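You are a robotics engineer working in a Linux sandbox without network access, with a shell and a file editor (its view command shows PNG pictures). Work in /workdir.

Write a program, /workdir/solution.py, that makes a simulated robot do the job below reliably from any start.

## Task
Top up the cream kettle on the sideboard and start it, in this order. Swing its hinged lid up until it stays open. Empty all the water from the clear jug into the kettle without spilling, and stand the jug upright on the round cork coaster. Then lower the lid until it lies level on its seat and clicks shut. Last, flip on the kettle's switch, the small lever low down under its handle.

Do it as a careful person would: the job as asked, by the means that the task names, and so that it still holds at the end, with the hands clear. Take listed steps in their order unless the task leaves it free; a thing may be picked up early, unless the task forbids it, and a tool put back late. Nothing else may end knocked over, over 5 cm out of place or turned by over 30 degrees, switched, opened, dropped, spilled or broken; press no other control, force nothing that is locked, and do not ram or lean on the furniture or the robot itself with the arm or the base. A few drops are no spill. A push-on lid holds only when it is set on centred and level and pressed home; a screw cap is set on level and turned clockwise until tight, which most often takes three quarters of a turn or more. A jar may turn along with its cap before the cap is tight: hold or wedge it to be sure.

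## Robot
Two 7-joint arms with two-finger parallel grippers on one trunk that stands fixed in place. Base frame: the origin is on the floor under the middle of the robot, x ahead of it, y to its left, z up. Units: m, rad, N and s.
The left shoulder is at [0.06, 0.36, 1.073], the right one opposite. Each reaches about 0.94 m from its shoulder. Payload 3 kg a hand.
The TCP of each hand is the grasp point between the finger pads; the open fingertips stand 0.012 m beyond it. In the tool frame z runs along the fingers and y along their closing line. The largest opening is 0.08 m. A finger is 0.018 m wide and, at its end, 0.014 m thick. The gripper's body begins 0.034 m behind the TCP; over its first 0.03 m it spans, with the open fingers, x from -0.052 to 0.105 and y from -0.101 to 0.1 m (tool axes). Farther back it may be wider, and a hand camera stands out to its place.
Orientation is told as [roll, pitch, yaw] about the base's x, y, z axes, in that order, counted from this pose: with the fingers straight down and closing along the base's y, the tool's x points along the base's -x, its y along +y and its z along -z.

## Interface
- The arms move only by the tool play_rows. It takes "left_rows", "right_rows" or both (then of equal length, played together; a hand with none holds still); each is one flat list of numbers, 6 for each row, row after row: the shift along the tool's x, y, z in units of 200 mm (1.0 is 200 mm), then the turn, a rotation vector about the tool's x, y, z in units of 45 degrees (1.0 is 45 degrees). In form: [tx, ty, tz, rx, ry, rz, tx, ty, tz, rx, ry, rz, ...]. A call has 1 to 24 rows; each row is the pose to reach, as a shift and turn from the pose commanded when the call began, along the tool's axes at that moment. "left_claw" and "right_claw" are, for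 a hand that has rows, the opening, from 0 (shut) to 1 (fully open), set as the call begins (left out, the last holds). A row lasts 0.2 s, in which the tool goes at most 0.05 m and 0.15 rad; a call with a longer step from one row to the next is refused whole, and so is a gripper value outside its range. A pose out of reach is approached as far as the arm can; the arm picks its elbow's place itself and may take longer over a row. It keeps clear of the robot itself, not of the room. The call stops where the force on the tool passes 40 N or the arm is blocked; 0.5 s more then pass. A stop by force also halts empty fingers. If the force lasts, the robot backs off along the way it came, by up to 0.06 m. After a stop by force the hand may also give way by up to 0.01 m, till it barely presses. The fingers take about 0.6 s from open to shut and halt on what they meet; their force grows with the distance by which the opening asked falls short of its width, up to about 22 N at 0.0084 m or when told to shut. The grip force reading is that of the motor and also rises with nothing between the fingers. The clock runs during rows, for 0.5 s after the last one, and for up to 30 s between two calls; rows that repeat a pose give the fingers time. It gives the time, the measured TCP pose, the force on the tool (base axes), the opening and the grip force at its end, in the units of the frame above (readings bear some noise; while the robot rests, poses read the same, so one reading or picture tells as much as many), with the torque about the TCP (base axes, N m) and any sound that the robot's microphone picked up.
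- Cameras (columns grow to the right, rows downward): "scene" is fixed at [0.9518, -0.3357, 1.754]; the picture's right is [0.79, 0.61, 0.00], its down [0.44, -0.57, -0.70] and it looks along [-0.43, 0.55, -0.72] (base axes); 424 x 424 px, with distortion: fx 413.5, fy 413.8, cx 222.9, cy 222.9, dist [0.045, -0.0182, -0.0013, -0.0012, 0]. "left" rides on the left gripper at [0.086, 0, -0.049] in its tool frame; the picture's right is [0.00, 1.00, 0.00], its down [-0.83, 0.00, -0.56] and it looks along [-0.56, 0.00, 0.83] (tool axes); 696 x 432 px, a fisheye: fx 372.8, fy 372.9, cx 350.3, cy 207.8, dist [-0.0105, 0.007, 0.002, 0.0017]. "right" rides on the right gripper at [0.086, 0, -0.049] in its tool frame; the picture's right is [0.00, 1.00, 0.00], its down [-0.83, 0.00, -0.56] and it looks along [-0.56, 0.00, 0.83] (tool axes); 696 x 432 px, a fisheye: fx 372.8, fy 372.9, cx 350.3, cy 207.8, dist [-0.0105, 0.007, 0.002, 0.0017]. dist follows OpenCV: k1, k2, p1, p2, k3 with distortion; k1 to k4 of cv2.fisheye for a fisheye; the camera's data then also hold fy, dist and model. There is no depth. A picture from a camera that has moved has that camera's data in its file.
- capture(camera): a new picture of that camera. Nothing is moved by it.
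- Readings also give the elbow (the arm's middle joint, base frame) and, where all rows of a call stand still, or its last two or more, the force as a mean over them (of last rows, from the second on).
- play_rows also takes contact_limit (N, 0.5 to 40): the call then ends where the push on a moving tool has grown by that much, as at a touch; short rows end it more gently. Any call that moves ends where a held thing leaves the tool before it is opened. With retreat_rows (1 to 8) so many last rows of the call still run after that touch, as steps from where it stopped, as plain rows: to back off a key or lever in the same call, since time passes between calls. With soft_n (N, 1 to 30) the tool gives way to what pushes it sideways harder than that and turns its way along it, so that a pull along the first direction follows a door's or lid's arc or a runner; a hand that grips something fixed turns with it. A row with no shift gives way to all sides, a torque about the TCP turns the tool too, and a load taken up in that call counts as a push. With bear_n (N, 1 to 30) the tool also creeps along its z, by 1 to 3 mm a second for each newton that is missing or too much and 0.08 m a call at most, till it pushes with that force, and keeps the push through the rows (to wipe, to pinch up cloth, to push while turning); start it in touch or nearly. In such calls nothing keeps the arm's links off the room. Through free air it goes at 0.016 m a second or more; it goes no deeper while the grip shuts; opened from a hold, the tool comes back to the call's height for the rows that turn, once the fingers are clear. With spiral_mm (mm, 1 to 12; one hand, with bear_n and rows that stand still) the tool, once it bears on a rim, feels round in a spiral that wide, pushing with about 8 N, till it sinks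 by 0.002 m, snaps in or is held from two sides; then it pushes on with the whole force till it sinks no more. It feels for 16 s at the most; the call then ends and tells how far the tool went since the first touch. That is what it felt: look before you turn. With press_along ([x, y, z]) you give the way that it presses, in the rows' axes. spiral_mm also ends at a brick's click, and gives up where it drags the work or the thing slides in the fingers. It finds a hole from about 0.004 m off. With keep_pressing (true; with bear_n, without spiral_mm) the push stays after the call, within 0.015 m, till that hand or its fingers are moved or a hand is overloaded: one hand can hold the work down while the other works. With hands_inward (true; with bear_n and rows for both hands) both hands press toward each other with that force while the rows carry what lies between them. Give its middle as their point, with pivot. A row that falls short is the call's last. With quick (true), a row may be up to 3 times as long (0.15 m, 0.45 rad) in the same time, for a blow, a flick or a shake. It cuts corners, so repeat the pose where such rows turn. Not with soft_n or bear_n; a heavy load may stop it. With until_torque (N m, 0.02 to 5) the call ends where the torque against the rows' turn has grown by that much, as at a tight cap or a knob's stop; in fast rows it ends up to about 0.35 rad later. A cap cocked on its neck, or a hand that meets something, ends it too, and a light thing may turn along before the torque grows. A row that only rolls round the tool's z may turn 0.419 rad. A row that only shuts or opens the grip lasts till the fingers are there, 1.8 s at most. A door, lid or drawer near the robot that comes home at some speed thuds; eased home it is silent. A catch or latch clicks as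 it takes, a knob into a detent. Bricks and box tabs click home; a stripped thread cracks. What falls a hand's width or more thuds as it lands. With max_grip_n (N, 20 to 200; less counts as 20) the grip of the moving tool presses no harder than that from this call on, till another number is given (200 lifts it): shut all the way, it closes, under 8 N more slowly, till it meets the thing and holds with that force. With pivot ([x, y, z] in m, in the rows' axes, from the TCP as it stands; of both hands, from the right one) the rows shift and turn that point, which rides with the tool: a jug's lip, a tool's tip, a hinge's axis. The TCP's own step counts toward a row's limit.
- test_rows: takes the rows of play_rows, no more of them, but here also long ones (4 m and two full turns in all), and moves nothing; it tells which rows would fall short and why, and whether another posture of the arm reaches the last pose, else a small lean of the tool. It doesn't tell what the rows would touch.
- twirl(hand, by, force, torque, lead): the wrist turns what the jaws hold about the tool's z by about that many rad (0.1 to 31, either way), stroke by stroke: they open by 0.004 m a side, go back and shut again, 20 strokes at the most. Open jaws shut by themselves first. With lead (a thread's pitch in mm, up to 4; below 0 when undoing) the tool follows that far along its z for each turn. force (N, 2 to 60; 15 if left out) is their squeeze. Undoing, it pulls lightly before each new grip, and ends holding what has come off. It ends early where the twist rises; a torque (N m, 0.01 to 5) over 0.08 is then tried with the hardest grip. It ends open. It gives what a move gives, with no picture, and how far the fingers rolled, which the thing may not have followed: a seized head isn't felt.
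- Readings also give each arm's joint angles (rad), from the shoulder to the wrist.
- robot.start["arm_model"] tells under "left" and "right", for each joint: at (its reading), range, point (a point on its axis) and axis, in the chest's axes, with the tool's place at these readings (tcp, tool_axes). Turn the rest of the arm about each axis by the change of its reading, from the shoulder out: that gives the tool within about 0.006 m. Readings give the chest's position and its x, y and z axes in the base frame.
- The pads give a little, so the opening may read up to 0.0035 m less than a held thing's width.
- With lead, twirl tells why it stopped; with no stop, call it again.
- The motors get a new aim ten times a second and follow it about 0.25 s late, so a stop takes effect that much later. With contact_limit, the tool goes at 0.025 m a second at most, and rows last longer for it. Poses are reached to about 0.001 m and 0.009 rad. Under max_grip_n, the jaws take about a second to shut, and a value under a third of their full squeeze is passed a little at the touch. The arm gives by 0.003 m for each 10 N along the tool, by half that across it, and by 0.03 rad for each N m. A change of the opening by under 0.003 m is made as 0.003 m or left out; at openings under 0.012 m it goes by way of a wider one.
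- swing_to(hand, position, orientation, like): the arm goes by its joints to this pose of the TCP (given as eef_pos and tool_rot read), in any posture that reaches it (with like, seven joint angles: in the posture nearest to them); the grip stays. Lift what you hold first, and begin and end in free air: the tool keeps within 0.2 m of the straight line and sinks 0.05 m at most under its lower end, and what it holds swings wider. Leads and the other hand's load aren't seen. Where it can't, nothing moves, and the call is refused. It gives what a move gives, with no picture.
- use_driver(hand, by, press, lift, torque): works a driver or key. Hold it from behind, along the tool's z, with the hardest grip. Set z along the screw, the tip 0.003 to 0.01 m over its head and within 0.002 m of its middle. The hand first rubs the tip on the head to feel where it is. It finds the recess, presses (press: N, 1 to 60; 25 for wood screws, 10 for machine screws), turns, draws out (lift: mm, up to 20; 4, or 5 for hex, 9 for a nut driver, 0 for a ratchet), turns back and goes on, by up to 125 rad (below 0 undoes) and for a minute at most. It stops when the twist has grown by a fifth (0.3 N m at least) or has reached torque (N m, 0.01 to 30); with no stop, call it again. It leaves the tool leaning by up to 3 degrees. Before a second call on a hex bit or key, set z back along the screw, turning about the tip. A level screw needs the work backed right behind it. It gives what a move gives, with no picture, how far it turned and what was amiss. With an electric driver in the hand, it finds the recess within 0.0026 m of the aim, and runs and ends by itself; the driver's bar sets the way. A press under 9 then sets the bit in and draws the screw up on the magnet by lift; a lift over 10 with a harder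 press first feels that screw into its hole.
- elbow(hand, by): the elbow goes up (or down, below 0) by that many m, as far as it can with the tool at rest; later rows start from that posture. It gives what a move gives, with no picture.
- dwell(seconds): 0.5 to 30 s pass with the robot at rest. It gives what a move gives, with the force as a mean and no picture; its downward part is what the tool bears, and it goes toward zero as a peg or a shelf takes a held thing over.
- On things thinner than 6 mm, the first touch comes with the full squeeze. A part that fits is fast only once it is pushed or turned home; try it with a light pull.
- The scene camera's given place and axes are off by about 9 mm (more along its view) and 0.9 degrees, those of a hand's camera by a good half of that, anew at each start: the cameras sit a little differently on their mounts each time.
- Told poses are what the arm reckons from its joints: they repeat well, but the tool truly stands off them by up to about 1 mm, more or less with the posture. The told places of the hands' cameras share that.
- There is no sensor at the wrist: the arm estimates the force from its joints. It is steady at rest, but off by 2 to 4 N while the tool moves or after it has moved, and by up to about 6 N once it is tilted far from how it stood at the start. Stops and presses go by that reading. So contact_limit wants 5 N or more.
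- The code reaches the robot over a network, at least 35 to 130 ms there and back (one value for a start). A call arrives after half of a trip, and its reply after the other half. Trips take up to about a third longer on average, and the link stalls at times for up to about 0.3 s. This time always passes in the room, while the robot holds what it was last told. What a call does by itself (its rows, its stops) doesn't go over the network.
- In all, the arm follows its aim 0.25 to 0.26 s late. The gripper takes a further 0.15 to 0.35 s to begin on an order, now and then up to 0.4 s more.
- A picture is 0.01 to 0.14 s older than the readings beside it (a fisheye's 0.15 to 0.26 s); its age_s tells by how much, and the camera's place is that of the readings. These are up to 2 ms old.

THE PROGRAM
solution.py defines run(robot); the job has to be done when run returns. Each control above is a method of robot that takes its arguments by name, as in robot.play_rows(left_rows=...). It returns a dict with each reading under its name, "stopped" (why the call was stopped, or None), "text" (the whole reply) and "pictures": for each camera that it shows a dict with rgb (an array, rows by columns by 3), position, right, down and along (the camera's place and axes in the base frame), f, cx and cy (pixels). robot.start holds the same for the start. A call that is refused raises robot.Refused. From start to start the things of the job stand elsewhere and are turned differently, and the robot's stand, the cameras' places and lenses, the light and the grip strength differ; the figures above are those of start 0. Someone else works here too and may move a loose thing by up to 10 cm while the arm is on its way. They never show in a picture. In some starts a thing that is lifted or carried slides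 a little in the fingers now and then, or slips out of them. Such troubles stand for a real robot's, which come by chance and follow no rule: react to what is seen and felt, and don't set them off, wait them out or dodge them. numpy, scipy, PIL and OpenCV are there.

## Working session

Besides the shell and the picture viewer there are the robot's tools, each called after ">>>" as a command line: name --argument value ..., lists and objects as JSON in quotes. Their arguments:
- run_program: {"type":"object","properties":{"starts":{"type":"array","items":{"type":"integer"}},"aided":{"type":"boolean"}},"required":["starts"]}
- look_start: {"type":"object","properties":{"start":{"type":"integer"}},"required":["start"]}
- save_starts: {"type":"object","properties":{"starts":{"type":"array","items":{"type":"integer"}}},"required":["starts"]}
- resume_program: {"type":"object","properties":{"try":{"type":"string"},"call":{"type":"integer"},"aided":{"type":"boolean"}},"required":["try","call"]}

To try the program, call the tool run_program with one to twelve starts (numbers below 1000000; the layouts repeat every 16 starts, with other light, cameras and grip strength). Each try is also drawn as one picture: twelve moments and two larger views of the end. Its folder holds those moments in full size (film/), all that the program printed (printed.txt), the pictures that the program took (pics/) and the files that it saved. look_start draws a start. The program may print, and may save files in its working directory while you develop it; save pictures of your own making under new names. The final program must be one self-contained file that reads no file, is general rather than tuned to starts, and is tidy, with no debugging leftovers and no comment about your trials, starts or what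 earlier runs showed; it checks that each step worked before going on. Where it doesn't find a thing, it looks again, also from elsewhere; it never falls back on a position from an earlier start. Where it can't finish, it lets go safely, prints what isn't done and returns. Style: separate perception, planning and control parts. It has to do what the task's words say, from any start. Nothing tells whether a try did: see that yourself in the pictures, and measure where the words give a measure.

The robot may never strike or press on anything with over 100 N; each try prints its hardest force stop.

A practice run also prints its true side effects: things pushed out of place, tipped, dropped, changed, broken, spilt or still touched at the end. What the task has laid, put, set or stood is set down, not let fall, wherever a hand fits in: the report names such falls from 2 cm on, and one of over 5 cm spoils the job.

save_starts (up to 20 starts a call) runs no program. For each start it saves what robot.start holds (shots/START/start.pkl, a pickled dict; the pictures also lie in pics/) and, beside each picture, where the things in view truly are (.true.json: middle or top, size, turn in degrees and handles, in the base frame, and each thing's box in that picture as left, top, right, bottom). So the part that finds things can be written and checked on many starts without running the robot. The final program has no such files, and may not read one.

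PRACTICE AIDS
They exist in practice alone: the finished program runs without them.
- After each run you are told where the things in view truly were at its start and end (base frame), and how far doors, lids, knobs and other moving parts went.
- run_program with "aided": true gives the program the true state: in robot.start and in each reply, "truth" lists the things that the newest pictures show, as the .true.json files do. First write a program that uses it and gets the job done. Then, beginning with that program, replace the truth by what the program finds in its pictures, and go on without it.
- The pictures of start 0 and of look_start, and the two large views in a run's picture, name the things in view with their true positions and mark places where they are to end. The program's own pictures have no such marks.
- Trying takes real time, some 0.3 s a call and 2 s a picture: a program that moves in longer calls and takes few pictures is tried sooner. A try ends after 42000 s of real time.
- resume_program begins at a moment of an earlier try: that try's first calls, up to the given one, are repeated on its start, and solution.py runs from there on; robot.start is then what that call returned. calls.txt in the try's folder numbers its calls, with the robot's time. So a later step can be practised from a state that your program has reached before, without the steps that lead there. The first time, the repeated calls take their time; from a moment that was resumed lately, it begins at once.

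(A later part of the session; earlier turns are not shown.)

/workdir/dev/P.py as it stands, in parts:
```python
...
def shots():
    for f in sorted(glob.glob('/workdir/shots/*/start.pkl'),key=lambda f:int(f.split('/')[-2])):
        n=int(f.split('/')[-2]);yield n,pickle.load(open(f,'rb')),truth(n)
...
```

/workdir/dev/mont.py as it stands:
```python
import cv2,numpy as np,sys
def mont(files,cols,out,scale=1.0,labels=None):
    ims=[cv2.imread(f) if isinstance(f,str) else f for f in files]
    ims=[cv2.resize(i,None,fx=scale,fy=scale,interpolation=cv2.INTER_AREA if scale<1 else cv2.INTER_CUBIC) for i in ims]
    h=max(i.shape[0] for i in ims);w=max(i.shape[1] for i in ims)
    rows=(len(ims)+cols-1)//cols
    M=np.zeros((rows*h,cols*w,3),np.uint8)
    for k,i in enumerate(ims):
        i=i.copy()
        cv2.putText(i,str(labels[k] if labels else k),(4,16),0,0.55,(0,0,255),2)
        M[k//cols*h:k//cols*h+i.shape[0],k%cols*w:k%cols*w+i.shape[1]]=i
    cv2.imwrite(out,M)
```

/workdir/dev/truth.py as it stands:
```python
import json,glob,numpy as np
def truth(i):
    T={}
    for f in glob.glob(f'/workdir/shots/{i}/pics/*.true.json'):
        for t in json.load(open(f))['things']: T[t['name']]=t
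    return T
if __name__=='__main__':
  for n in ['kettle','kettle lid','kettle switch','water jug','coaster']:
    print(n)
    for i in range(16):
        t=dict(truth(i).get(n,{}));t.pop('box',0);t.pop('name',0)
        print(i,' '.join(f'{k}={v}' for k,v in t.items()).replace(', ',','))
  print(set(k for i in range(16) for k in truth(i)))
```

>>> run_program --starts '[1,2,4,6,9,12]' --aided true

```text
start 1: the program ran to its end; ended at 555 s after 315 calls; force stops 0; side effects: none; picture: runs/029_start1/film.png
truly, at the start (base frame, m): kettle lid middle [0.862, 0.14, 1.035], turned to -0.0 degrees (shut 0.0, open 82.0); water jug middle [0.655, 0.284, 0.925], turned -152.0 degrees; kettle middle [0.881, 0.12, 0.934], turned -45.0 degrees; coaster middle [0.537, 0.412, 0.823], turned -5.0 degrees; kettle switch middle [0.83, 0.035, 0.858], turned to 0.0 degrees (shut 0.0, open 14.0)
truly, at the end (base frame, m): kettle lid middle [0.864, 0.141, 1.035], turned to -0.0 degrees (shut 0.0, open 82.0); water jug middle [0.515, 0.401, 0.931], turned -134.0 degrees; kettle middle [0.883, 0.121, 0.934], turned -45.0 degrees; coaster middle [0.536, 0.412, 0.823], turned -5.0 degrees; kettle switch middle [0.832, 0.037, 0.849], turned to 14.0 degrees (shut 0.0, open 14.0); kettle base middle [0.859, 0.142, 0.831], turned -45.0 degrees
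truly, parts that move: kettle lid turns from 0 (shut) to 82 (open) degrees: -0 at the start, -0 to 82 on the way, -0 at the end; kettle switch turns from 0 (shut) to 14 (open) degrees: 0 at the start, 0 to 14 on the way, 14 at the end; top sideboard drawer slides from 0 (shut) to 318 (open) mm: 0 at the start, 0 to 0 on the way, 0 at the end; right sideboard door turns from 0 (shut) to 108 (open) degrees: 0 at the start, 0 to 0 on the way, 0 at the end
 -2:-9.7
255 jug 260,-58,2/-4 0.93,0.61 true 259,-58,-1/-4
255 coaster 418,39,5/-135 1.00,0.34
261 >> carry_strokes 0.5,0.1,-0.5,1.7,0.0,1.3,-0.8
263 cjug 261,-58,1/-2 0.86 true 259,-58,-1/-4
268 grip 0.0051 L -0.7
280 coaster 422,32,5/-135 0.50
283 down 8.0 10:-27.2
299 jug 424,26,6/90 0.95,0.34 true 424,26,5/90
299 coaster 420,40,5/-135 0.62,0.28
305 >> carry_strokes 0.5,-0.3,-0.4,2.1,-0.1,1.3,0.9
308 cjug None 0.74,0.28 true 424,26,5/90
Hitch: the jug isn't where it was
318 jug 424,27,7/90 0.96,0.36 true 424,26,5/90
318 coaster 420,40,5/-135 0.67,0.33
327 jug 425,26,6/90 0.93,0.59 true 424,26,5/90
327 coaster 420,40,5/-135 0.62,0.25
334 >> carry_strokes 0.5,-0.3,-0.5,2.1,-0.1,1.3,0.9
336 cjug None 0.73 true 424,26,5/90
Hitch: the jug isn't where it was
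346 jug 424,27,7/90 0.94,0.34 true 424,26,5/90
346 coaster 420,40,5/-135 0.59,0.30
355 jug 424,27,7/90 0.93,0.34 true 424,26,5/90
355 coaster 420,40,5/-135 0.65,0.31
361 >> carry_strokes 0.5,-0.3,-0.4,2.1,-0.1,1.3,0.9
363 cjug None 0.70,0.37 true 424,26,5/90
Hitch: the jug isn't where it was
373 jug 424,27,7/90 0.96,0.63 true 424,26,5/90
373 coaster 420,40,5/-135 0.59,0.30
383 jug 424,27,7/90 0.96,0.61 true 424,26,5/90
383 coaster 420,41,5/-135 0.66,0.24
390 >> carry_strokes 0.5,-0.3,-0.5,2.1,-0.1,1.3,0.9
392 cjug None 0.74,0.24 true 424,26,5/90
Hitch: the jug isn't where it was
403 jug 424,27,6/90 0.95,0.64 true 424,26,5/90
403 coaster 420,40,5/-135 0.66,0.31
412 jug 424,27,7/90 0.95,0.63 true 424,26,5/90
412 coaster 419,39,5/-135 0.61,0.22
419 >> carry_strokes 0.5,-0.3,-0.5,2.1,-0.1,1.3,0.9
422 cjug None 0.73,0.28 true 424,26,5/90
Hitch: the jug isn't where it was
432 jug 424,27,7/90 0.96,0.33 true 424,26,5/90
432 coaster 420,40,5/-135 0.67,0.29
441 jug 424,27,7/90 0.94,0.40 true 424,26,5/90
441 coaster 420,40,5/-135 0.61,0.28
449 >> carry_strokes 0.5,-0.3,-0.4,2.1,-0.1,1.3,0.9
451 cjug 424,28,7/90 0.77,0.25 true 424,26,5/90
456 grip 0.0051 L -2.2
466 coaster 419,41,5/-135 0.65,0.38
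471 down 8.1 10:5.0 7:-1.2
485 jug 426,39,6/91 0.93,0.34 true 426,38,5/91
485 coaster 420,40,5/-135 0.58,0.23
489 lid 81.5 0.68 81.7
494 >> lower_strokes 0.3,0.5,-0.2,1.2,0.6,0.9,0.7
511 lid 3.0 0.99 2.8
518 >> latch_strokes 0.2,0.3,0.0,1.6,0.1,0.7,-3.3
526    ! heard:click load -8.1 w 0.0 z 0.258
530 lid -0.0 1.0 -0.0
531 lamp 0.26
535 >> switch_strokes 0.5,0.2,0.1,1.7,-1.1,0.8,-1.6
538 watch -0,-0,0/-0 0.62
545    ! heard:click load 0.5 w 0.0 z 0.0487
552 lamp 2.27
The kettle is topped up, shut and switched on.
555 cpu 58

start 2: the program ran to its end; ended at 362 s after 199 calls; force stops 0; side effects: none; picture: runs/029_start2/film.png
truly, at the start (base frame, m): kettle lid middle [0.827, 0.175, 1.035], turned to -0.0 degrees (shut 0.0, open 82.0); water jug middle [0.748, 0.452, 0.925], turned -7.0 degrees; kettle middle [0.846, 0.155, 0.934], turned -45.0 degrees; coaster middle [0.586, 0.216, 0.823], turned 44.0 degrees; kettle switch middle [0.795, 0.07, 0.858], turned to 0.0 degrees (shut 0.0, open 14.0)
truly, at the end (base frame, m): kettle lid middle [0.827, 0.175, 1.035], turned to -0.0 degrees (shut 0.0, open 82.0); water jug middle [0.565, 0.203, 0.931], turned -133.0 degrees; kettle middle [0.846, 0.155, 0.934], turned -45.0 degrees; coaster middle [0.586, 0.216, 0.823], turned 44.0 degrees; kettle switch middle [0.796, 0.071, 0.849], turned to 14.0 degrees (shut 0.0, open 14.0); kettle base middle [0.824, 0.177, 0.831], turned -45.0 degrees
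truly, parts that move: kettle lid turns from 0 (shut) to 82 (open) degrees: -0 at the start, -0 to 81.8 on the way, -0 at the end; kettle switch turns from 0 (shut) to 14 (open) degrees: 0 at the start, 0 to 14 on the way, 14 at the end; top sideboard drawer slides from 0 (shut) to 318 (open) mm: 0 at the start, 0 to 0 on the way, 0 at the end; right sideboard door turns from 0 (shut) to 108 (open) degrees: 0 at the start, 0 to 0 on the way, 0 at the end
0 REFUSED it found no way there; nothing moved
29 calib 0.8233,0.1776,0.8200 134.8 0.97,0.91,0.97,1.00 0.2,0.6,-0.7,-1.1,1.4,0.1
29 calib 0.8231,0.1776,0.8202 134.8 0.97,0.89,0.97,1.00 0.0,0.6,-0.7,-1.1,1.6,0.1
31 calib 0.8231,0.1776,0.8202 134.8 0.96 -0.7,0.7,-1.2,-1.0,0.3,0.6
37 jug 266,-124,1/-142 0.99,0.37 true 267,-124,-0/-142
37 coaster 194,142,6/-135 0.96,0.24
41 lid -0.0 1.0 -0.0
44 >> carry_strokes -0.5,0.0,0.5,1.9,0.0,1.0,-3.3
47 cjug 267,-125,0/-145 0.90 true 267,-124,-0/-142
52 grip 0.0051 L -0.7
68 down 13.2 10:13.0 7:11.3 4:5.8
81 jug 256,-51,1/10 0.96,0.36 true 255,-52,-0/10
81 coaster 194,142,6/-135 1.00,0.26
89 >> unlatch_strokes 0.1,0.2,-0.0,1.8,1.2,0.6,1.6
94 grip 0.0227 L -0.2
104 lid 2.8 0.99 2.9
110 >> raise_strokes 0.2,0.2,0.0,1.8,-1.9,0.3,-1.2
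115 grip 0.0229 L 0.1
128 lid 81.5 0.67 81.8
129 lid 81.5 0.63 81.8
134 >> pour_strokes -0.1,-0.6,0.2,2.7,-1.8,0.8,-0.8
137 cjug 258,-51,2/12 1.00 true 255,-52,-0/10
143 grip 0.0157 L 0.9
152 held tilt 43 yaw -6 lip 40,-28,295 grip 102,10,126 0.84 w 0.015 L 15.1
158 held tilt 54 yaw -6 lip 28,-5,280 grip 101,13,127 0.94 w 0.0147 L 15.0
163 held tilt 65 yaw -7 lip 26,-2,260 grip 103,14,127 0.98 w 0.0146 L 14.0
168 held tilt 72 yaw -6 lip 24,-3,254 grip 103,12,127 0.99 w 0.0146 L 16.4
175 held tilt 79 yaw -6 lip 26,-3,249 grip 103,8,125 0.98 w 0.0146 L 14.3
182 held tilt 87 yaw -6 lip 25,-2,245 grip 103,7,124 0.91 w 0.0146 L 12.0
189 held tilt 92 yaw -5 lip 21,-5,243 grip 105,6,127 0.79 w 0.0144 L 11.6
196 held tilt 100 yaw -5 lip 26,-4,242 grip 104,5,127 0.83 w 0.0144 L 11.8
202 held tilt 112 yaw -4 lip 18,7,241 grip 104,2,126 0.74 w 0.0144 L 11.1
227 down 10.3 10:3.0 7:-1.6 4:-0.6 1:-1.7 -2:-2.1 -5:-9.4
242 jug 255,-38,1/2 0.84,0.28 true 255,-39,-0/2
242 coaster 195,142,6/-135 0.97,0.24
248 >> carry_strokes 0.1,-0.1,-0.0,1.9,-0.0,1.3,-0.7
250 cjug 257,-38,2/2 0.82 true 255,-39,-0/2
256 grip 0.005 L 1.3
268 coaster 195,142,6/-135 0.79,0.29
272 down 9.1 10:6.1 7:0.1
287 jug 202,142,8/92 0.84,0.33 true 201,140,6/92
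287 coaster None 0.28,0.24
291 lid 81.5 0.6 81.8
295 >> lower_strokes 0.2,0.3,-0.0,1.4,0.6,0.9,0.7
313 lid 2.8 0.99 2.9
320 >> latch_strokes -0.1,0.1,0.3,1.8,0.1,0.6,-3.3
329    ! heard:click load -9.4 w 0.0 z 0.2573
334 lid -0.0 1.0 -0.0
335 lamp 0.22
341 >> switch_strokes -1.2,-0.8,1.6,2.0,0.1,0.4,-2.3
344 watch -0,-0,0/0 0.63
352    ! heard:click load -0.8 w 0.0 z 0.0485
358 lamp 2.21
The kettle is topped up, shut and switched on.
362 cpu 26

start 4: the program ran to its end; ended at 359 s after 201 calls; force stops 0; side effects: none; picture: runs/029_start4/film.png
truly, at the start (base frame, m): kettle lid middle [0.827, 0.176, 1.035], turned to -0.0 degrees (shut 0.0, open 82.0); water jug middle [0.702, 0.351, 0.925], turned -6.0 degrees; kettle middle [0.846, 0.155, 0.934], turned -45.0 degrees; coaster middle [0.452, 0.477, 0.823], turned -37.0 degrees; kettle switch middle [0.795, 0.07, 0.858], turned to 0.0 degrees (shut 0.0, open 14.0)
truly, at the end (base frame, m): kettle lid middle [0.827, 0.175, 1.035], turned to -0.0 degrees (shut 0.0, open 82.0); water jug middle [0.431, 0.465, 0.931], turned -136.0 degrees; kettle middle [0.847, 0.155, 0.934], turned -44.0 degrees; coaster middle [0.451, 0.478, 0.823], turned -38.0 degrees; kettle switch middle [0.798, 0.07, 0.849], turned to 14.0 degrees (shut 0.0, open 14.0); kettle base middle [0.824, 0.178, 0.831], turned -45.0 degrees
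truly, parts that move: kettle lid turns from 0 (shut) to 82 (open) degrees: -0 at the start, -0 to 81.9 on the way, -0 at the end; kettle switch turns from 0 (shut) to 14 (open) degrees: 0 at the start, 0 to 14 on the way, 14 at the end; top sideboard drawer slides from 0 (shut) to 318 (open) mm: 0 at the start, 0 to 0 on the way, 0 at the end; right sideboard door turns from 0 (shut) to 108 (open) degrees: 0 at the start, 0 to 0 on the way, 0 at the end
28 calib 0.8237,0.1763,0.8200 134.6 0.97,0.75,0.96,0.95 -1.1,0.8,3.1,0.5,0.4,0.6
28 calib 0.8234,0.1765,0.8204 135.0 0.98,0.73,0.96,0.98 -1.0,0.8,3.0,0.4,0.2,0.3
30 calib 0.8234,0.1765,0.8204 135.0 0.96 1.2,0.1,1.1,0.3,0.1,-0.5
36 jug 227,-19,4/-141 0.91,0.36 true 229,-22,-0/-141
36 coaster 474,49,6/-135 0.99,0.22
39 lid -0.0 1.0 -0.0
43 >> carry_strokes -0.6,0.1,0.6,1.7,-0.1,1.3,-3.2
45 cjug 229,-22,1/-140 0.91 true 229,-22,-0/-141
51 grip 0.0051 L 1.3
67 down 12.5 10:11.3 7:11.4 4:7.7 1:2.7
80 jug 261,-73,2/6 0.96,0.37 true 261,-75,-0/6
80 coaster 474,50,6/-135 1.00,0.25
89 >> unlatch_strokes -0.1,0.2,0.2,1.8,1.2,0.6,1.6
95 grip 0.0228 L -2.7
104 lid 2.8 0.99 2.9
110 >> raise_strokes -0.0,0.2,0.3,1.8,-1.9,0.4,-1.2
117 grip 0.0231 L -4.0
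129 lid 83.0 0.7 81.9
131 lid 83.0 0.7 81.9
135 >> pour_strokes -0.7,-0.7,0.6,2.6,-2.0,0.4,-0.5
138 cjug 265,-72,1/8 1.00 true 261,-75,-0/6
144 grip 0.0156 L -4.0
154 held tilt 43 yaw -9 lip 38,-20,297 grip 103,12,122 0.83 w 0.0147 L 9.7
160 held tilt 56 yaw -9 lip 30,-8,276 grip 101,14,123 0.96 w 0.0144 L 9.6
164 held tilt 66 yaw -9 lip 25,-6,261 grip 101,16,124 0.94 w 0.0144 L 8.4
170 held tilt 73 yaw -9 lip 24,-4,253 grip 102,14,123 0.93 w 0.0144 L 7.3
177 held tilt 80 yaw -9 lip 26,-4,249 grip 102,11,122 0.92 w 0.0144 L 9.1
184 held tilt 87 yaw -8 lip 25,-2,244 grip 102,13,122 0.87 w 0.0144 L 8.1
192 held tilt 94 yaw -8 lip 25,-4,242 grip 102,9,122 0.81 w 0.0144 L 4.7
200 held tilt 105 yaw -8 lip 25,-6,242 grip 101,4,121 0.74 w 0.0144 L 6.7
205 held tilt 114 yaw -7 lip 22,-1,240 grip 101,1,121 0.71 w 0.0144 L 5.3
230 down 3.9 10:-6.0 7:-6.3 4:-8.3 1:-11.5 -2:-12.2 -5:-16.1
244 jug 264,-59,2/-2 0.89,0.49 true 263,-62,-0/-2
244 coaster 474,49,6/-135 1.00,0.25
249 >> carry_strokes -0.3,-0.0,0.3,1.9,0.0,1.3,-0.8
252 cjug 264,-58,2/-1 0.90,0.45 true 263,-62,-0/-2
257 grip 0.0051 L -0.3
269 coaster 474,51,6/-135 0.69,0.31
274 down 8.3 10:6.0 7:-0.1
288 jug 482,50,4/89 0.95,0.39 true 481,49,6/89
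288 coaster 475,49,6/-135 0.51,0.40
291 lid 83.0 0.71 81.9
296 >> lower_strokes -0.1,0.3,0.3,1.5,0.4,0.8,0.7
313 lid 3.2 0.99 2.9
320 >> latch_strokes -0.2,0.2,0.4,1.8,0.0,0.6,-3.3
330    ! heard:click load -15.1 w 0.0 z 0.2576
334 lid -0.0 1.0 -0.0
335 lamp 0.32
339 >> switch_strokes 0.2,0.1,0.4,1.9,-1.2,0.8,-1.5
342 watch -1,-0,0/1 0.59
349    ! heard:click load -1.8 w 0.0 z 0.0483
356 lamp 2.03
The kettle is topped up, shut and switched on.
359 cpu 26

start 6: the program ran to its end; ended at 366 s after 204 calls; force stops 0; side effects: none; picture: runs/029_start6/film.png
truly, at the start (base frame, m): kettle lid middle [0.827, 0.175, 1.035], turned to -0.0 degrees (shut 0.0, open 82.0); water jug middle [0.631, 0.565, 0.925], turned 128.0 degrees; kettle middle [0.846, 0.155, 0.934], turned -45.0 degrees; coaster middle [0.494, 0.37, 0.823], turned 144.0 degrees; kettle switch middle [0.795, 0.07, 0.858], turned to 0.0 degrees (shut 0.0, open 14.0)
truly, at the end (base frame, m): kettle lid middle [0.828, 0.177, 1.035], turned to -0.0 degrees (shut 0.0, open 82.0); water jug middle [0.476, 0.359, 0.931], turned -134.0 degrees; kettle middle [0.847, 0.156, 0.934], turned -45.0 degrees; coaster middle [0.494, 0.37, 0.823], turned 143.0 degrees; kettle switch middle [0.796, 0.072, 0.849], turned to 14.0 degrees (shut 0.0, open 14.0); kettle base middle [0.824, 0.177, 0.831], turned -45.0 degrees
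truly, parts that move: kettle lid turns from 0 (shut) to 82 (open) degrees: -0 at the start, -0 to 81.8 on the way, -0 at the end; kettle switch turns from 0 (shut) to 14 (open) degrees: 0 at the start, 0 to 14 on the way, 14 at the end; top sideboard drawer slides from 0 (shut) to 318 (open) mm: 0 at the start, 0 to 0 on the way, 0 at the end; right sideboard door turns from 0 (shut) to 108 (open) degrees: 0 at the start, 0 to 0 on the way, 0 at the end
11 0.97,0.33 true 256,-72,-1/11
74 coaster 369,98,5/-135 1.00,0.29
83 >> unlatch_strokes -0.2,0.2,0.3,1.8,1.1,0.5,1.7
88 grip 0.023 L -2.8
97 lid 2.8 0.99 2.9
103 >> raise_strokes -0.2,0.2,0.4,1.9,-1.9,0.4,-1.2
108 grip 0.023 L -1.4
120 watch 0,-1,0/0 0.96
120 lid 81.5 0.52 81.7
122 watch 0,-1,0/0 0.96
122 lid 81.5 0.52 81.7
126 >> pour_strokes -0.1,-0.5,0.2,2.6,-1.9,0.8,-0.7
129 cjug 258,-71,2/13 1.00 true 256,-72,-1/11
135 grip 0.0159 L 1.3
144 watch 0,-1,0/0 0.96
144 held tilt 37 yaw 1 lip 35,-31,312 grip 104,-7,127 0.68 w 0.0163 L 13.2
152 watch 0,-1,0/0 0.96
152 held tilt 44 yaw 2 lip 38,-14,293 grip 103,7,139 0.83 w 0.0152 L 12.5
158 watch 0,-1,0/0 0.96
158 held tilt 55 yaw 2 lip 26,-2,278 grip 102,11,141 0.88 w 0.0145 L 10.8
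163 watch 0,-1,0/0 0.96
163 held tilt 65 yaw 1 lip 25,1,261 grip 103,15,143 0.92 w 0.0145 L 11.3
168 watch 0,-1,0/0 0.96
168 held tilt 72 yaw 1 lip 25,2,254 grip 103,15,143 0.91 w 0.0145 L 12.0
175 watch 0,-1,0/0 0.96
175 held tilt 79 yaw 0 lip 25,6,250 grip 103,13,142 0.89 w 0.0145 L 13.8
182 watch 0,-1,0/0 0.96
182 held tilt 86 yaw -1 lip 24,4,246 grip 104,9,141 0.87 w 0.0147 L 11.0
189 watch 0,-1,0/0 0.96
189 held tilt 93 yaw -1 lip 25,2,243 grip 103,10,142 0.90 w 0.0147 L 9.8
196 watch 0,-1,0/0 0.96
196 held tilt 100 yaw -2 lip 22,5,241 grip 104,8,142 0.79 w 0.015 L 8.3
203 watch 0,-1,0/0 0.96
203 held tilt 109 yaw -4 lip 7,7,241 grip 103,-1,142 0.78 w 0.0161 L 9.6
208 watch 0,-1,0/0 0.96
208 held tilt 114 yaw -4 lip 23,-4,241 grip 102,-2,142 0.70 w 0.0161 L 8.5
236 down 8.8 10:8.1 7:8.0 4:7.5 1:7.3 -2:2.3 -5:-1.5 -8:-4.1 -11:-5.2
250 jug 258,-68,-0/28 0.87,0.64 true 256,-69,-1/28
250 coaster 369,97,5/-135 1.00,0.26
256 >> carry_strokes 0.0,0.1,0.0,1.8,-0.0,1.3,-0.2
258 cjug 259,-67,1/31 0.96 true 256,-69,-1/28
264 grip 0.0053 L -0.1
274 coaster 369,98,5/-135 0.90,0.31
278 down 6.7 10:-3.9
292 jug 375,94,6/91 0.94,0.68 true 374,93,5/91
292 coaster 370,98,5/-135 0.80,0.23
296 watch 0,-1,0/0 0.96
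296 lid 81.5 0.53 81.8
300 >> lower_strokes 0.1,0.3,0.1,1.4,0.5,0.8,0.7
302 watch 0,-1,0/0 0.96
317 watch 0,-1,0/0 0.96
317 lid 3.2 1.0 2.9
324 >> latch_strokes -0.2,0.2,0.4,1.8,0.0,0.6,-3.3
327 watch 0,-1,0/0 0.96
335    ! heard:click load -13.3 w 0.0 z 0.2568
340 watch 0,-1,0/0 0.96
340 lid 0.6 1.0 -0.0
342 watch 0,-1,0/0 0.96
342 lamp 0.27
346 >> switch_strokes 0.3,0.1,0.3,1.9,-1.1,0.8,-1.5
349 watch 0,-2,0/-0 0.73
356    ! heard:click load -1.8 w 0.0 z 0.0492
363 lamp 2.29
The kettle is topped up, shut and switched on.
366 cpu 27

start 9: the program ran to its end; ended at 360 s after 200 calls; force stops 0; side effects: none; picture: runs/029_start9/film.png
truly, at the start (base frame, m): kettle lid middle [0.827, 0.176, 1.035], turned to -0.0 degrees (shut 0.0, open 82.0); water jug middle [0.607, 0.317, 0.925], turned 58.0 degrees; kettle middle [0.846, 0.155, 0.934], turned -45.0 degrees; coaster middle [0.671, 0.538, 0.823], turned 71.0 degrees; kettle switch middle [0.795, 0.07, 0.858], turned to 0.0 degrees (shut 0.0, open 14.0)
truly, at the end (base frame, m): kettle lid middle [0.827, 0.175, 1.035], turned to -0.0 degrees (shut 0.0, open 82.0); water jug middle [0.651, 0.541, 0.931], turned -178.0 degrees; kettle middle [0.846, 0.156, 0.934], turned -44.0 degrees; coaster middle [0.671, 0.539, 0.823], turned 71.0 degrees; kettle switch middle [0.797, 0.07, 0.849], turned to 14.0 degrees (shut 0.0, open 14.0); kettle base middle [0.824, 0.178, 0.831], turned -45.0 degrees
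truly, parts that move: kettle lid turns from 0 (shut) to 82 (open) degrees: -0 at the start, -0 to 81.8 on the way, -0 at the end; kettle switch turns from 0 (shut) to 14 (open) degrees: 0 at the start, 0 to 14 on the way, 14 at the end; top sideboard drawer slides from 0 (shut) to 318 (open) mm: 0 at the start, 0 to 0 on the way, 0 at the end; right sideboard door turns from 0 (shut) to 108 (open) degrees: 0 at the start, 0 to 0 on the way, 0 at the end
no way there; nothing moved
30 calib 0.8245,0.1789,0.8200 134.5 0.95,0.93,0.96,0.99 0.0,-0.0,-0.6,0.4,0.5,0.6
30 calib 0.8244,0.1790,0.8201 134.8 0.94,0.92,0.96,0.99 0.1,0.0,-0.6,0.5,0.4,0.3
32 calib 0.8244,0.1790,0.8201 134.8 0.96 1.7,-0.2,1.8,0.8,0.8,0.5
38 jug 245,80,-1/-77 0.82,0.38 true 245,82,-0/-77
38 coaster 363,-145,6/-135 1.00,0.26
42 lid -0.0 1.0 -0.0
45 >> carry_strokes -0.6,-0.4,0.6,2.2,0.2,1.3,-2.2
47 cjug 245,80,1/-69 0.84 true 245,82,-0/-77
52 grip 0.0042 L 1.9
68 down 12.1 10:12.5 7:11.8 4:6.4 1:3.2
81 jug 259,-75,0/1 0.92,0.34 true 259,-74,-0/0
81 coaster 362,-145,6/-135 0.73,0.24
90 >> unlatch_strokes -0.2,0.2,0.3,1.8,1.2,0.6,1.6
95 grip 0.0226 L 0.3
104 watch 1,-1,0/0 0.96
104 lid 3.2 0.99 2.9
110 >> raise_strokes -0.2,0.2,0.5,1.8,-1.9,0.4,-1.2
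113 watch 1,-1,0/0 0.96
116 grip 0.023 L 0.3
129 lid 82.0 0.62 81.8
130 lid 82.0 0.61 81.8
134 >> pour_strokes 0.6,-0.7,-0.6,2.7,-2.3,0.9,-0.9
137 cjug 261,-74,1/2 1.00 true 259,-74,-0/0
143 grip 0.016 L -0.2
152 held tilt 43 yaw -7 lip 38,-23,298 grip 101,7,122 0.90 w 0.0148 L 12.9
158 held tilt 56 yaw -8 lip 30,-7,277 grip 100,11,123 0.99 w 0.0146 L 12.4
163 held tilt 66 yaw -7 lip 25,-4,260 grip 100,11,124 1.00 w 0.0146 L 11.6
168 held tilt 73 yaw -7 lip 26,-3,253 grip 101,10,123 0.99 w 0.0146 L 12.5
175 held tilt 80 yaw -7 lip 25,-3,249 grip 101,8,123 0.98 w 0.0146 L 13.9
183 held tilt 87 yaw -7 lip 26,-2,245 grip 101,6,122 0.92 w 0.0146 L 10.3
190 held tilt 95 yaw -7 lip 25,-3,242 grip 101,5,123 0.86 w 0.0146 L 10.3
196 held tilt 104 yaw -6 lip 24,-1,241 grip 102,2,122 0.79 w 0.0146 L 9.0
202 held tilt 115 yaw -7 lip 24,-5,241 grip 100,0,122 0.77 w 0.0146 L 10.2
228 down 9.4 10:-1.5 7:-3.7 4:-4.3 1:-5.1 -2:-5.8 -5:-7.6
241 jug 260,-64,-1/-6 0.83,0.61 true 261,-63,-0/-6
241 coaster 363,-145,6/-135 0.70,0.40
251 >> carry_strokes 1.7,-1.0,-1.2,2.0,-0.9,1.4,-0.2
253 cjug 262,-64,1/-8 0.86 true 261,-63,-0/-6
259 grip 0.0052 L -0.2
267 coaster 363,-145,6/-135 0.76,0.34
272 down 9.6 10:5.7 7:0.4
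286 jug 362,-149,7/48 1.00,0.31 true 362,-150,6/47
286 coaster 363,-144,6/-135 0.70,0.26
290 lid 82.0 0.65 81.8
294 >> lower_strokes 0.5,0.4,-0.4,1.4,0.7,0.9,0.6
312 lid 3.0 0.95 2.9
319 >> latch_strokes -0.1,0.2,0.3,1.8,0.1,0.6,-3.3
329    ! heard:click load -12.6 w 0.0 z 0.2573
334 lid 0.8 0.94 -0.0
335 lamp 0.29
339 >> switch_strokes 0.3,0.1,0.3,1.9,-1.2,0.8,-1.5
343 watch -0,-0,0/1 0.67
350    ! heard:click load -0.2 w 0.0 z 0.0487
357 lamp 2.27
The kettle is topped up, shut and switched on.
360 cpu 29

start 12: the program ran to its end; ended at 502 s after 275 calls; force stops 0; side effects: none; picture: runs/029_start12/film.png
truly, at the start (base frame, m): kettle lid middle [0.827, 0.175, 1.035], turned to -0.0 degrees (shut 0.0, open 82.0); water jug middle [0.773, 0.452, 0.925], turned 68.0 degrees; kettle middle [0.846, 0.155, 0.934], turned -45.0 degrees; coaster middle [0.591, 0.256, 0.823], turned -71.0 degrees; kettle switch middle [0.795, 0.07, 0.858], turned to 0.0 degrees (shut 0.0, open 14.0)
truly, at the end (base frame, m): kettle lid middle [0.827, 0.176, 1.035], turned to -0.0 degrees (shut 0.0, open 82.0); water jug middle [0.572, 0.245, 0.931], turned -136.0 degrees; kettle middle [0.846, 0.156, 0.934], turned -45.0 degrees; coaster middle [0.591, 0.256, 0.823], turned -71.0 degrees; kettle switch middle [0.796, 0.072, 0.849], turned to 14.0 degrees (shut 0.0, open 14.0); kettle base middle [0.824, 0.177, 0.831], turned -45.0 degrees
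truly, parts that move: kettle lid turns from 0 (shut) to 82 (open) degrees: -0 at the start, -0 to 81.8 on the way, -0 at the end; kettle switch turns from 0 (shut) to 14 (open) degrees: 0 at the start, 0 to 14 on the way, 14 at the end; top sideboard drawer slides from 0 (shut) to 318 (open) mm: 0 at the start, 0 to 0 on the way, 0 at the end; right sideboard door turns from 0 (shut) to 108 (open) degrees: 0 at the start, 0 to 0 on the way, 0 at the end
-1,244 grip 103,8,145 0.87 w 0.0193 L 10.5
221 watch 1,-1,0/0 0.97
221 held tilt 99 yaw -5 lip 22,1,241 grip 103,5,144 0.72 w 0.0196 L 8.5
228 held tilt 104 yaw -8 lip 3,-4,243 grip 103,6,148 0.69 w 0.0218 L 8.7
233    ! left hand out of reach, approa:row 18 (row 18: joint 7 at its end (1 is at the shoulder); short by 0.004 m and 0.017 rad) load 7.8 w 0.0241 z 0.4148
250 down 9.9 10:-9.0
Hitch: the arm fell short
264 jug 248,-51,1/14 0.82,0.46 true 246,-52,0/13
264 coaster 219,111,6/-135 1.00,0.30
268 lid 81.5 0.71 81.8
270 >> pour_strokes 0.5,-0.5,-0.2,2.6,-1.8,1.2,-0.8
273 cjug 248,-51,0/15 0.98 true 246,-52,0/13
279 grip 0.016 L -0.5
288 held tilt 45 yaw -7 lip 42,-24,291 grip 101,8,125 0.84 w 0.016 L 9.0
294 held tilt 53 yaw -5 lip 21,-9,287 grip 101,9,126 0.88 w 0.0146 L 9.6
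299 held tilt 64 yaw -5 lip 26,-4,262 grip 101,9,127 0.90 w 0.0146 L 9.1
304 held tilt 72 yaw -5 lip 26,-1,254 grip 101,8,127 0.97 w 0.0146 L 8.4
310 held tilt 79 yaw -5 lip 26,-2,249 grip 101,8,127 0.92 w 0.0146 L 10.8
317 held tilt 85 yaw -5 lip 24,-4,246 grip 102,8,127 0.88 w 0.0146 L 7.7
324 held tilt 92 yaw -4 lip 24,-4,243 grip 102,6,127 0.77 w 0.0149 L 8.5
330 held tilt 96 yaw -3 lip 12,1,246 grip 101,-0,126 0.78 w 0.0157 L 9.2
338 held tilt 102 yaw -3 lip 10,3,244 grip 102,-3,127 0.77 w 0.0169 L 9.2
345 watch 1,-1,0/0 0.97
345 held tilt 110 yaw -5 lip 13,-4,242 grip 101,-4,128 0.71 w 0.0184 L 9.6
349 watch 1,-1,0/0 0.97
349 held tilt 113 yaw -5 lip 22,-0,240 grip 101,-7,128 0.70 w 0.0184 L 9.4
375 down 8.8 10:3.0 7:3.4 4:2.8 1:0.9 -2:-0.3 -5:-2.9 -8:-10.8
378    ! left hand out of reach, approa:row 1 (row 1: the arm can't take that pose from this posture; short by 0.0 m and 0.052 rad) load 1.6 w 0.0338 z 0.1264
389 jug 247,-46,1/10 0.85,0.66 true 246,-47,0/10
389 coaster 220,111,6/-135 1.00,0.28
395 >> carry_strokes 0.1,-0.0,-0.0,1.9,0.0,1.3,-0.5
397 cjug 248,-47,2/11 0.91 true 246,-47,0/10
403 grip 0.0054 L -1.4
413 coaster 219,111,6/-135 0.94,0.33
417 down 8.4 10:3.9 7:-1.3
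432 jug 224,109,6/90 0.83,0.65 true 223,107,6/89
432 coaster 220,111,6/-135 0.74,0.36
435 lid 81.5 0.71 81.8
440 >> lower_strokes 0.2,0.3,-0.0,1.4,0.6,0.8,0.7
456 lid 3.6 0.98 2.9
463 >> latch_strokes -0.1,0.1,0.3,1.8,0.1,0.6,-3.3
473    ! heard:click load -13.5 w 0.0 z 0.257
477 lid 0.4 1.0 -0.0
478 lamp 0.37
482 >> switch_strokes 0.5,0.1,0.0,1.9,-1.1,0.8,-1.5
485 watch 0,-1,0/0 0.69
492    ! heard:click load -0.5 w 0.0 z 0.0483
498 lamp 2.18
The kettle is topped up, shut and switched on.
502 cpu 39
```

```bash
cd /workdir; grep -v watch runs/029_start1/printed.txt | head -42; echo; grep -v watch runs/029_start12/printed.txt | head -40; echo; head -14 runs/029_start6/printed.txt; ls runs/029_start12/pics | grep png | tr '\n' ' '
```

```text
28 calib 0.8588,0.1425,0.8200 134.6 0.99,0.89,0.95,0.97 -0.3,0.0,0.8,1.0,0.5,0.5
28 calib 0.8585,0.1426,0.8206 134.8 0.99,0.90,0.95,0.97 -0.3,0.2,0.7,1.2,0.6,0.2
30 calib 0.8585,0.1426,0.8206 134.8 0.96 -0.1,-0.2,0.1,-0.5,0.1,-0.0
36 jug 238,22,0/73 0.93,0.40 true 236,21,-1/73
36 coaster 418,38,5/-135 1.00,0.30
39 lid -0.0 1.0 -0.0
44 >> carry_strokes -0.2,0.2,0.4,1.6,-0.1,1.3,0.8
46 cjug 238,21,0/76 0.86 true 236,21,-1/73
52 grip 0.0051 L -1.2
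63 down 11.5 10:10.7 7:4.8 4:0.3
76 jug 260,-74,1/5 0.98,0.33 true 259,-74,-1/4
76 coaster 418,37,5/-135 1.00,0.22
84 >> unlatch_strokes -0.0,0.3,0.2,1.6,1.1,0.5,1.7
90 grip 0.0229 L -0.2
98 lid 3.0 0.99 2.8
106 >> raise_strokes 1.3,0.7,-1.3,1.9,-0.2,-0.2,-2.3
112 grip 0.0229 L -0.4
124 lid 76.0 0.69 76.0
130 >> nudge_strokes 0.8,0.4,-0.8,1.6,1.3,0.8,0.1
141 lid 81.5 0.67 81.7
142 lid 81.5 0.68 81.7
149 >> pour_strokes 0.7,-0.5,-0.6,2.6,-2.1,1.1,-0.8
152 cjug 261,-71,1/6 1.00 true 260,-72,-1/4
158 grip 0.016 L 0.5
167 held tilt 45 yaw -7 lip 42,-25,292 grip 101,9,123 0.86 w 0.0158 L 13.6
173 held tilt 54 yaw -6 lip 23,-7,283 grip 101,11,126 0.87 w 0.0147 L 13.6
178 held tilt 64 yaw -6 lip 25,-3,263 grip 100,12,126 0.96 w 0.0147 L 13.5
183 held tilt 71 yaw -6 lip 25,-2,254 grip 101,11,127 0.97 w 0.0147 L 14.0
190 held tilt 79 yaw -6 lip 25,-2,250 grip 101,10,126 0.93 w 0.0147 L 12.6
197 held tilt 86 yaw -6 lip 27,-3,245 grip 102,9,126 0.94 w 0.0147 L 12.0
204 held tilt 93 yaw -5 lip 24,-3,242 grip 101,9,126 0.88 w 0.0147 L 10.1
210 held tilt 101 yaw -5 lip 24,0,241 grip 102,6,126 0.76 w 0.0147 L 9.0
216 held tilt 112 yaw -5 lip 15,-3,242 grip 100,-1,125 0.71 w 0.0154 L 11.2
240 down 8.7 10:-1.5 7:-5.6 4:-1.1 1:-1.6 -2:-9.7
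255 jug 260,-58,2/-4 0.93,0.61 true 259,-58,-1/-4
255 coaster 418,39,5/-135 1.00,0.34
261 >> carry_strokes 0.5,0.1,-0.5,1.7,0.0,1.3,-0.8
263 cjug 261,-58,1/-2 0.86 true 259,-58,-1/-4
268 grip 0.0051 L -0.7
280 coaster 422,32,5/-135 0.50
283 down 8.0 10:-27.2
299 jug 424,26,6/90 0.95,0.34 true 424,26,5/90

28 calib 0.8228,0.1788,0.8200 134.2 1.00,0.92,0.99,0.98 0.2,0.6,-0.5,0.5,1.0,0.1
28 calib 0.8230,0.1788,0.8198 134.6 1.00,0.93,0.99,0.98 0.3,0.6,-0.5,0.5,0.7,-0.5
30 calib 0.8230,0.1788,0.8198 134.6 0.93 -0.3,-0.7,1.0,0.4,0.7,0.2
36 jug 219,-134,1/-67 1.00,0.31 true 220,-133,0/-67
36 coaster 219,111,6/-135 1.00,0.24
39 lid -0.0 1.0 -0.0
48 >> carry_strokes 1.1,1.2,-1.9,1.7,1.1,1.6,0.5
50 cjug 220,-135,2/-68 0.99 true 220,-133,0/-67
56 grip 0.0052 L -0.7
67 down 11.2 10:7.2 7:2.6
83 jug 253,-62,2/10 0.97,0.50 true 252,-64,0/9
83 coaster 220,111,6/-135 1.00,0.28
91 >> unlatch_strokes 0.6,0.2,-0.6,1.8,1.3,0.7,1.6
96 grip 0.023 L 0.5
106 lid 3.2 0.98 2.9
112 >> raise_strokes 0.6,0.2,-0.4,1.8,-1.9,0.3,-1.2
117 grip 0.023 L -0.4
129 lid 81.5 0.71 81.7
130 lid 81.5 0.7 81.7
134 >> pour_strokes 0.0,-0.5,0.1,2.7,-1.9,0.8,-0.8
137 cjug 254,-62,0/11 1.00 true 252,-64,0/9
142 grip 0.016 L 0.7
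152 held tilt 41 yaw 0 lip 46,-44,291 grip 102,10,138 0.78 w 0.0185 L 12.6
161 held tilt 46 yaw 2 lip 20,-1,301 grip 103,10,139 0.77 w 0.0155 L 13.6
168 held tilt 56 yaw 3 lip 24,-3,278 grip 102,9,140 0.86 w 0.0148 L 12.0
172 held tilt 65 yaw 1 lip 23,5,261 grip 103,11,140 0.88 w 0.0148 L 12.4
178 held tilt 72 yaw 1 lip 25,3,254 grip 103,10,140 0.91 w 0.0148 L 12.4
185 held tilt 75 yaw -2 lip 16,8,257 grip 103,8,141 0.92 w 0.0155 L 13.6
193 held tilt 78 yaw -4 lip 14,2,255 grip 103,7,142 0.92 w 0.0167 L 10.9
201 held tilt 82 yaw -4 lip 19,-2,250 grip 103,8,143 0.83 w 0.0176 L 11.5
208 held tilt 86 yaw -5 lip 19,2,247 grip 103,8,144 0.88 w 0.0187 L 11.6
214 held tilt 92 yaw -6 lip 22,-1,244 grip 103,8,145 0.87 w 0.0193 L 10.5
221 held tilt 99 yaw -5 lip 22,1,241 grip 103,5,144 0.72 w 0.0196 L 8.5
228 held tilt 104 yaw -8 lip 3,-4,243 grip 103,6,148 0.69 w 0.0218 L 8.7
233    ! left hand out of reach, approa:row 18 (row 18: joint 7 at its end (1 is at the shoulder); short by 0.004 m and 0.017 rad) load 7.8 w 0.0241 z 0.4148
250 down 9.9 10:-9.0
Hitch: the arm fell short
264 jug 248,-51,1/14 0.82,0.46 true 246,-52,0/13
264 coaster 219,111,6/-135 1.00,0.30
268 lid 81.5 0.71 81.8

28 calib 0.8234,0.1778,0.8200 134.5 0.99,0.88,0.97,0.96 0.1,0.0,-3.1,-1.1,0.8,-0.0
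28 calib 0.8229,0.1779,0.8207 134.9 0.99,0.91,0.97,0.98 0.0,-0.0,-3.3,-1.1,0.8,-0.5
30 calib 0.8229,0.1779,0.8207 134.9 0.96 0.8,-0.4,1.7,0.5,0.5,0.5
36 jug 387,-134,0/-7 0.98,0.34 true 385,-134,-1/-7
36 coaster 369,98,5/-135 1.00,0.24
40 lid -0.0 1.0 -0.0
43 >> carry_strokes -0.7,-0.1,0.6,1.9,-0.2,1.4,-1.1
46 cjug 388,-134,1/-5 0.92 true 385,-134,-1/-7
51 grip 0.0053 L -0.6
60 down 10.3 10:-14.1
74 jug 257,-72,0/11 0.97,0.33 true 256,-72,-1/11
74 coaster 369,98,5/-135 1.00,0.29
83 >> unlatch_strokes -0.2,0.2,0.3,1.8,1.1,0.5,1.7
88 grip 0.023 L -2.8
000_left.png 000_right.png 000_scene.png 001_scene.png 006_left.png 012_left.png 016_left.png 020_left.png 022_right.png 026_left.png 029_left.png 032_right.png 041_left.png 062_left.png 066_left.png 071_right.png 081_right.png 086_right.png 095_right.png 098_right.png 102_left.png 112_right.png 117_right.png 121_right.png 124_right.png 128_right.png 131_right.png 136_right.png 140_right.png 144_right.png 147_right.png 151_right.png 154_right.png 169_left.png 172_left.png 174_right.png 179_left.png 188_right.png 191_right.png 194_right.png 198_right.png 201_right.png 204_right.png 208_right.png 211_right.png 215_right.png 219_right.png 222_right.png 242_left.png 245_left.png 249_left.png 258_left.png 268_left.png 272_left.png 274_right.png 278_right.png 286_right.png 291_right.png 300_right.png 302_right.png 307_right.png 315_right.png 
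```

```bash
cd /workdir; for d in runs/029*; do echo $d $(stat -c %y $d/pics/000_left.png | cut -c12-19) $(stat -c %y $d/film.png | cut -c12-19); done; cd dev; python3 - <<'EOF'
from P import *
fs=[f'/workdir/runs/029_start12/pics/{n}.png' for n in('102_left','112_right','128_right','144_right','154_right','222_right')]+sorted(glob.glob('/workdir/runs/029_start1/pics/*_left.png'))[14:16]+['/workdir/runs/029_start12/pics/258_left.png']
mont(fs,3,'a.png',0.65,[f[22:-4] for f in fs])
S=next(shots());print(S[2]['water jug'],S[2]['kettle'])
EOF
```

```text
runs/029_start1 00:00:00 00:00:00
runs/029_start12 00:00:00 00:00:00
runs/029_start2 00:00:00 00:00:00
runs/029_start4 00:00:00 00:00:00
runs/029_start6 00:00:00 00:00:00
runs/029_start9 00:00:00 00:00:00
{'name': 'water jug', 'centre': [0.751, 0.406, 0.925], 'size': [0.175, 0.119, 0.21], 'yaw': -123.0, 'tilt': 0, 'foot_top_z': [0.82, 1.03], 'handles': [[0.708, 0.338, 0.954]], 'box': [388, 193, 477, 308]} {'name': 'kettle', 'centre': [0.881, 0.12, 0.934], 'size': [0.219, 0.156, 0.196], 'yaw': -45.0, 'tilt': 0, 'foot_top_z': [0.836, 1.032], 'handles': [[0.948, 0.054, 0.949]], 'box': [242, 226, 333, 344]}
```

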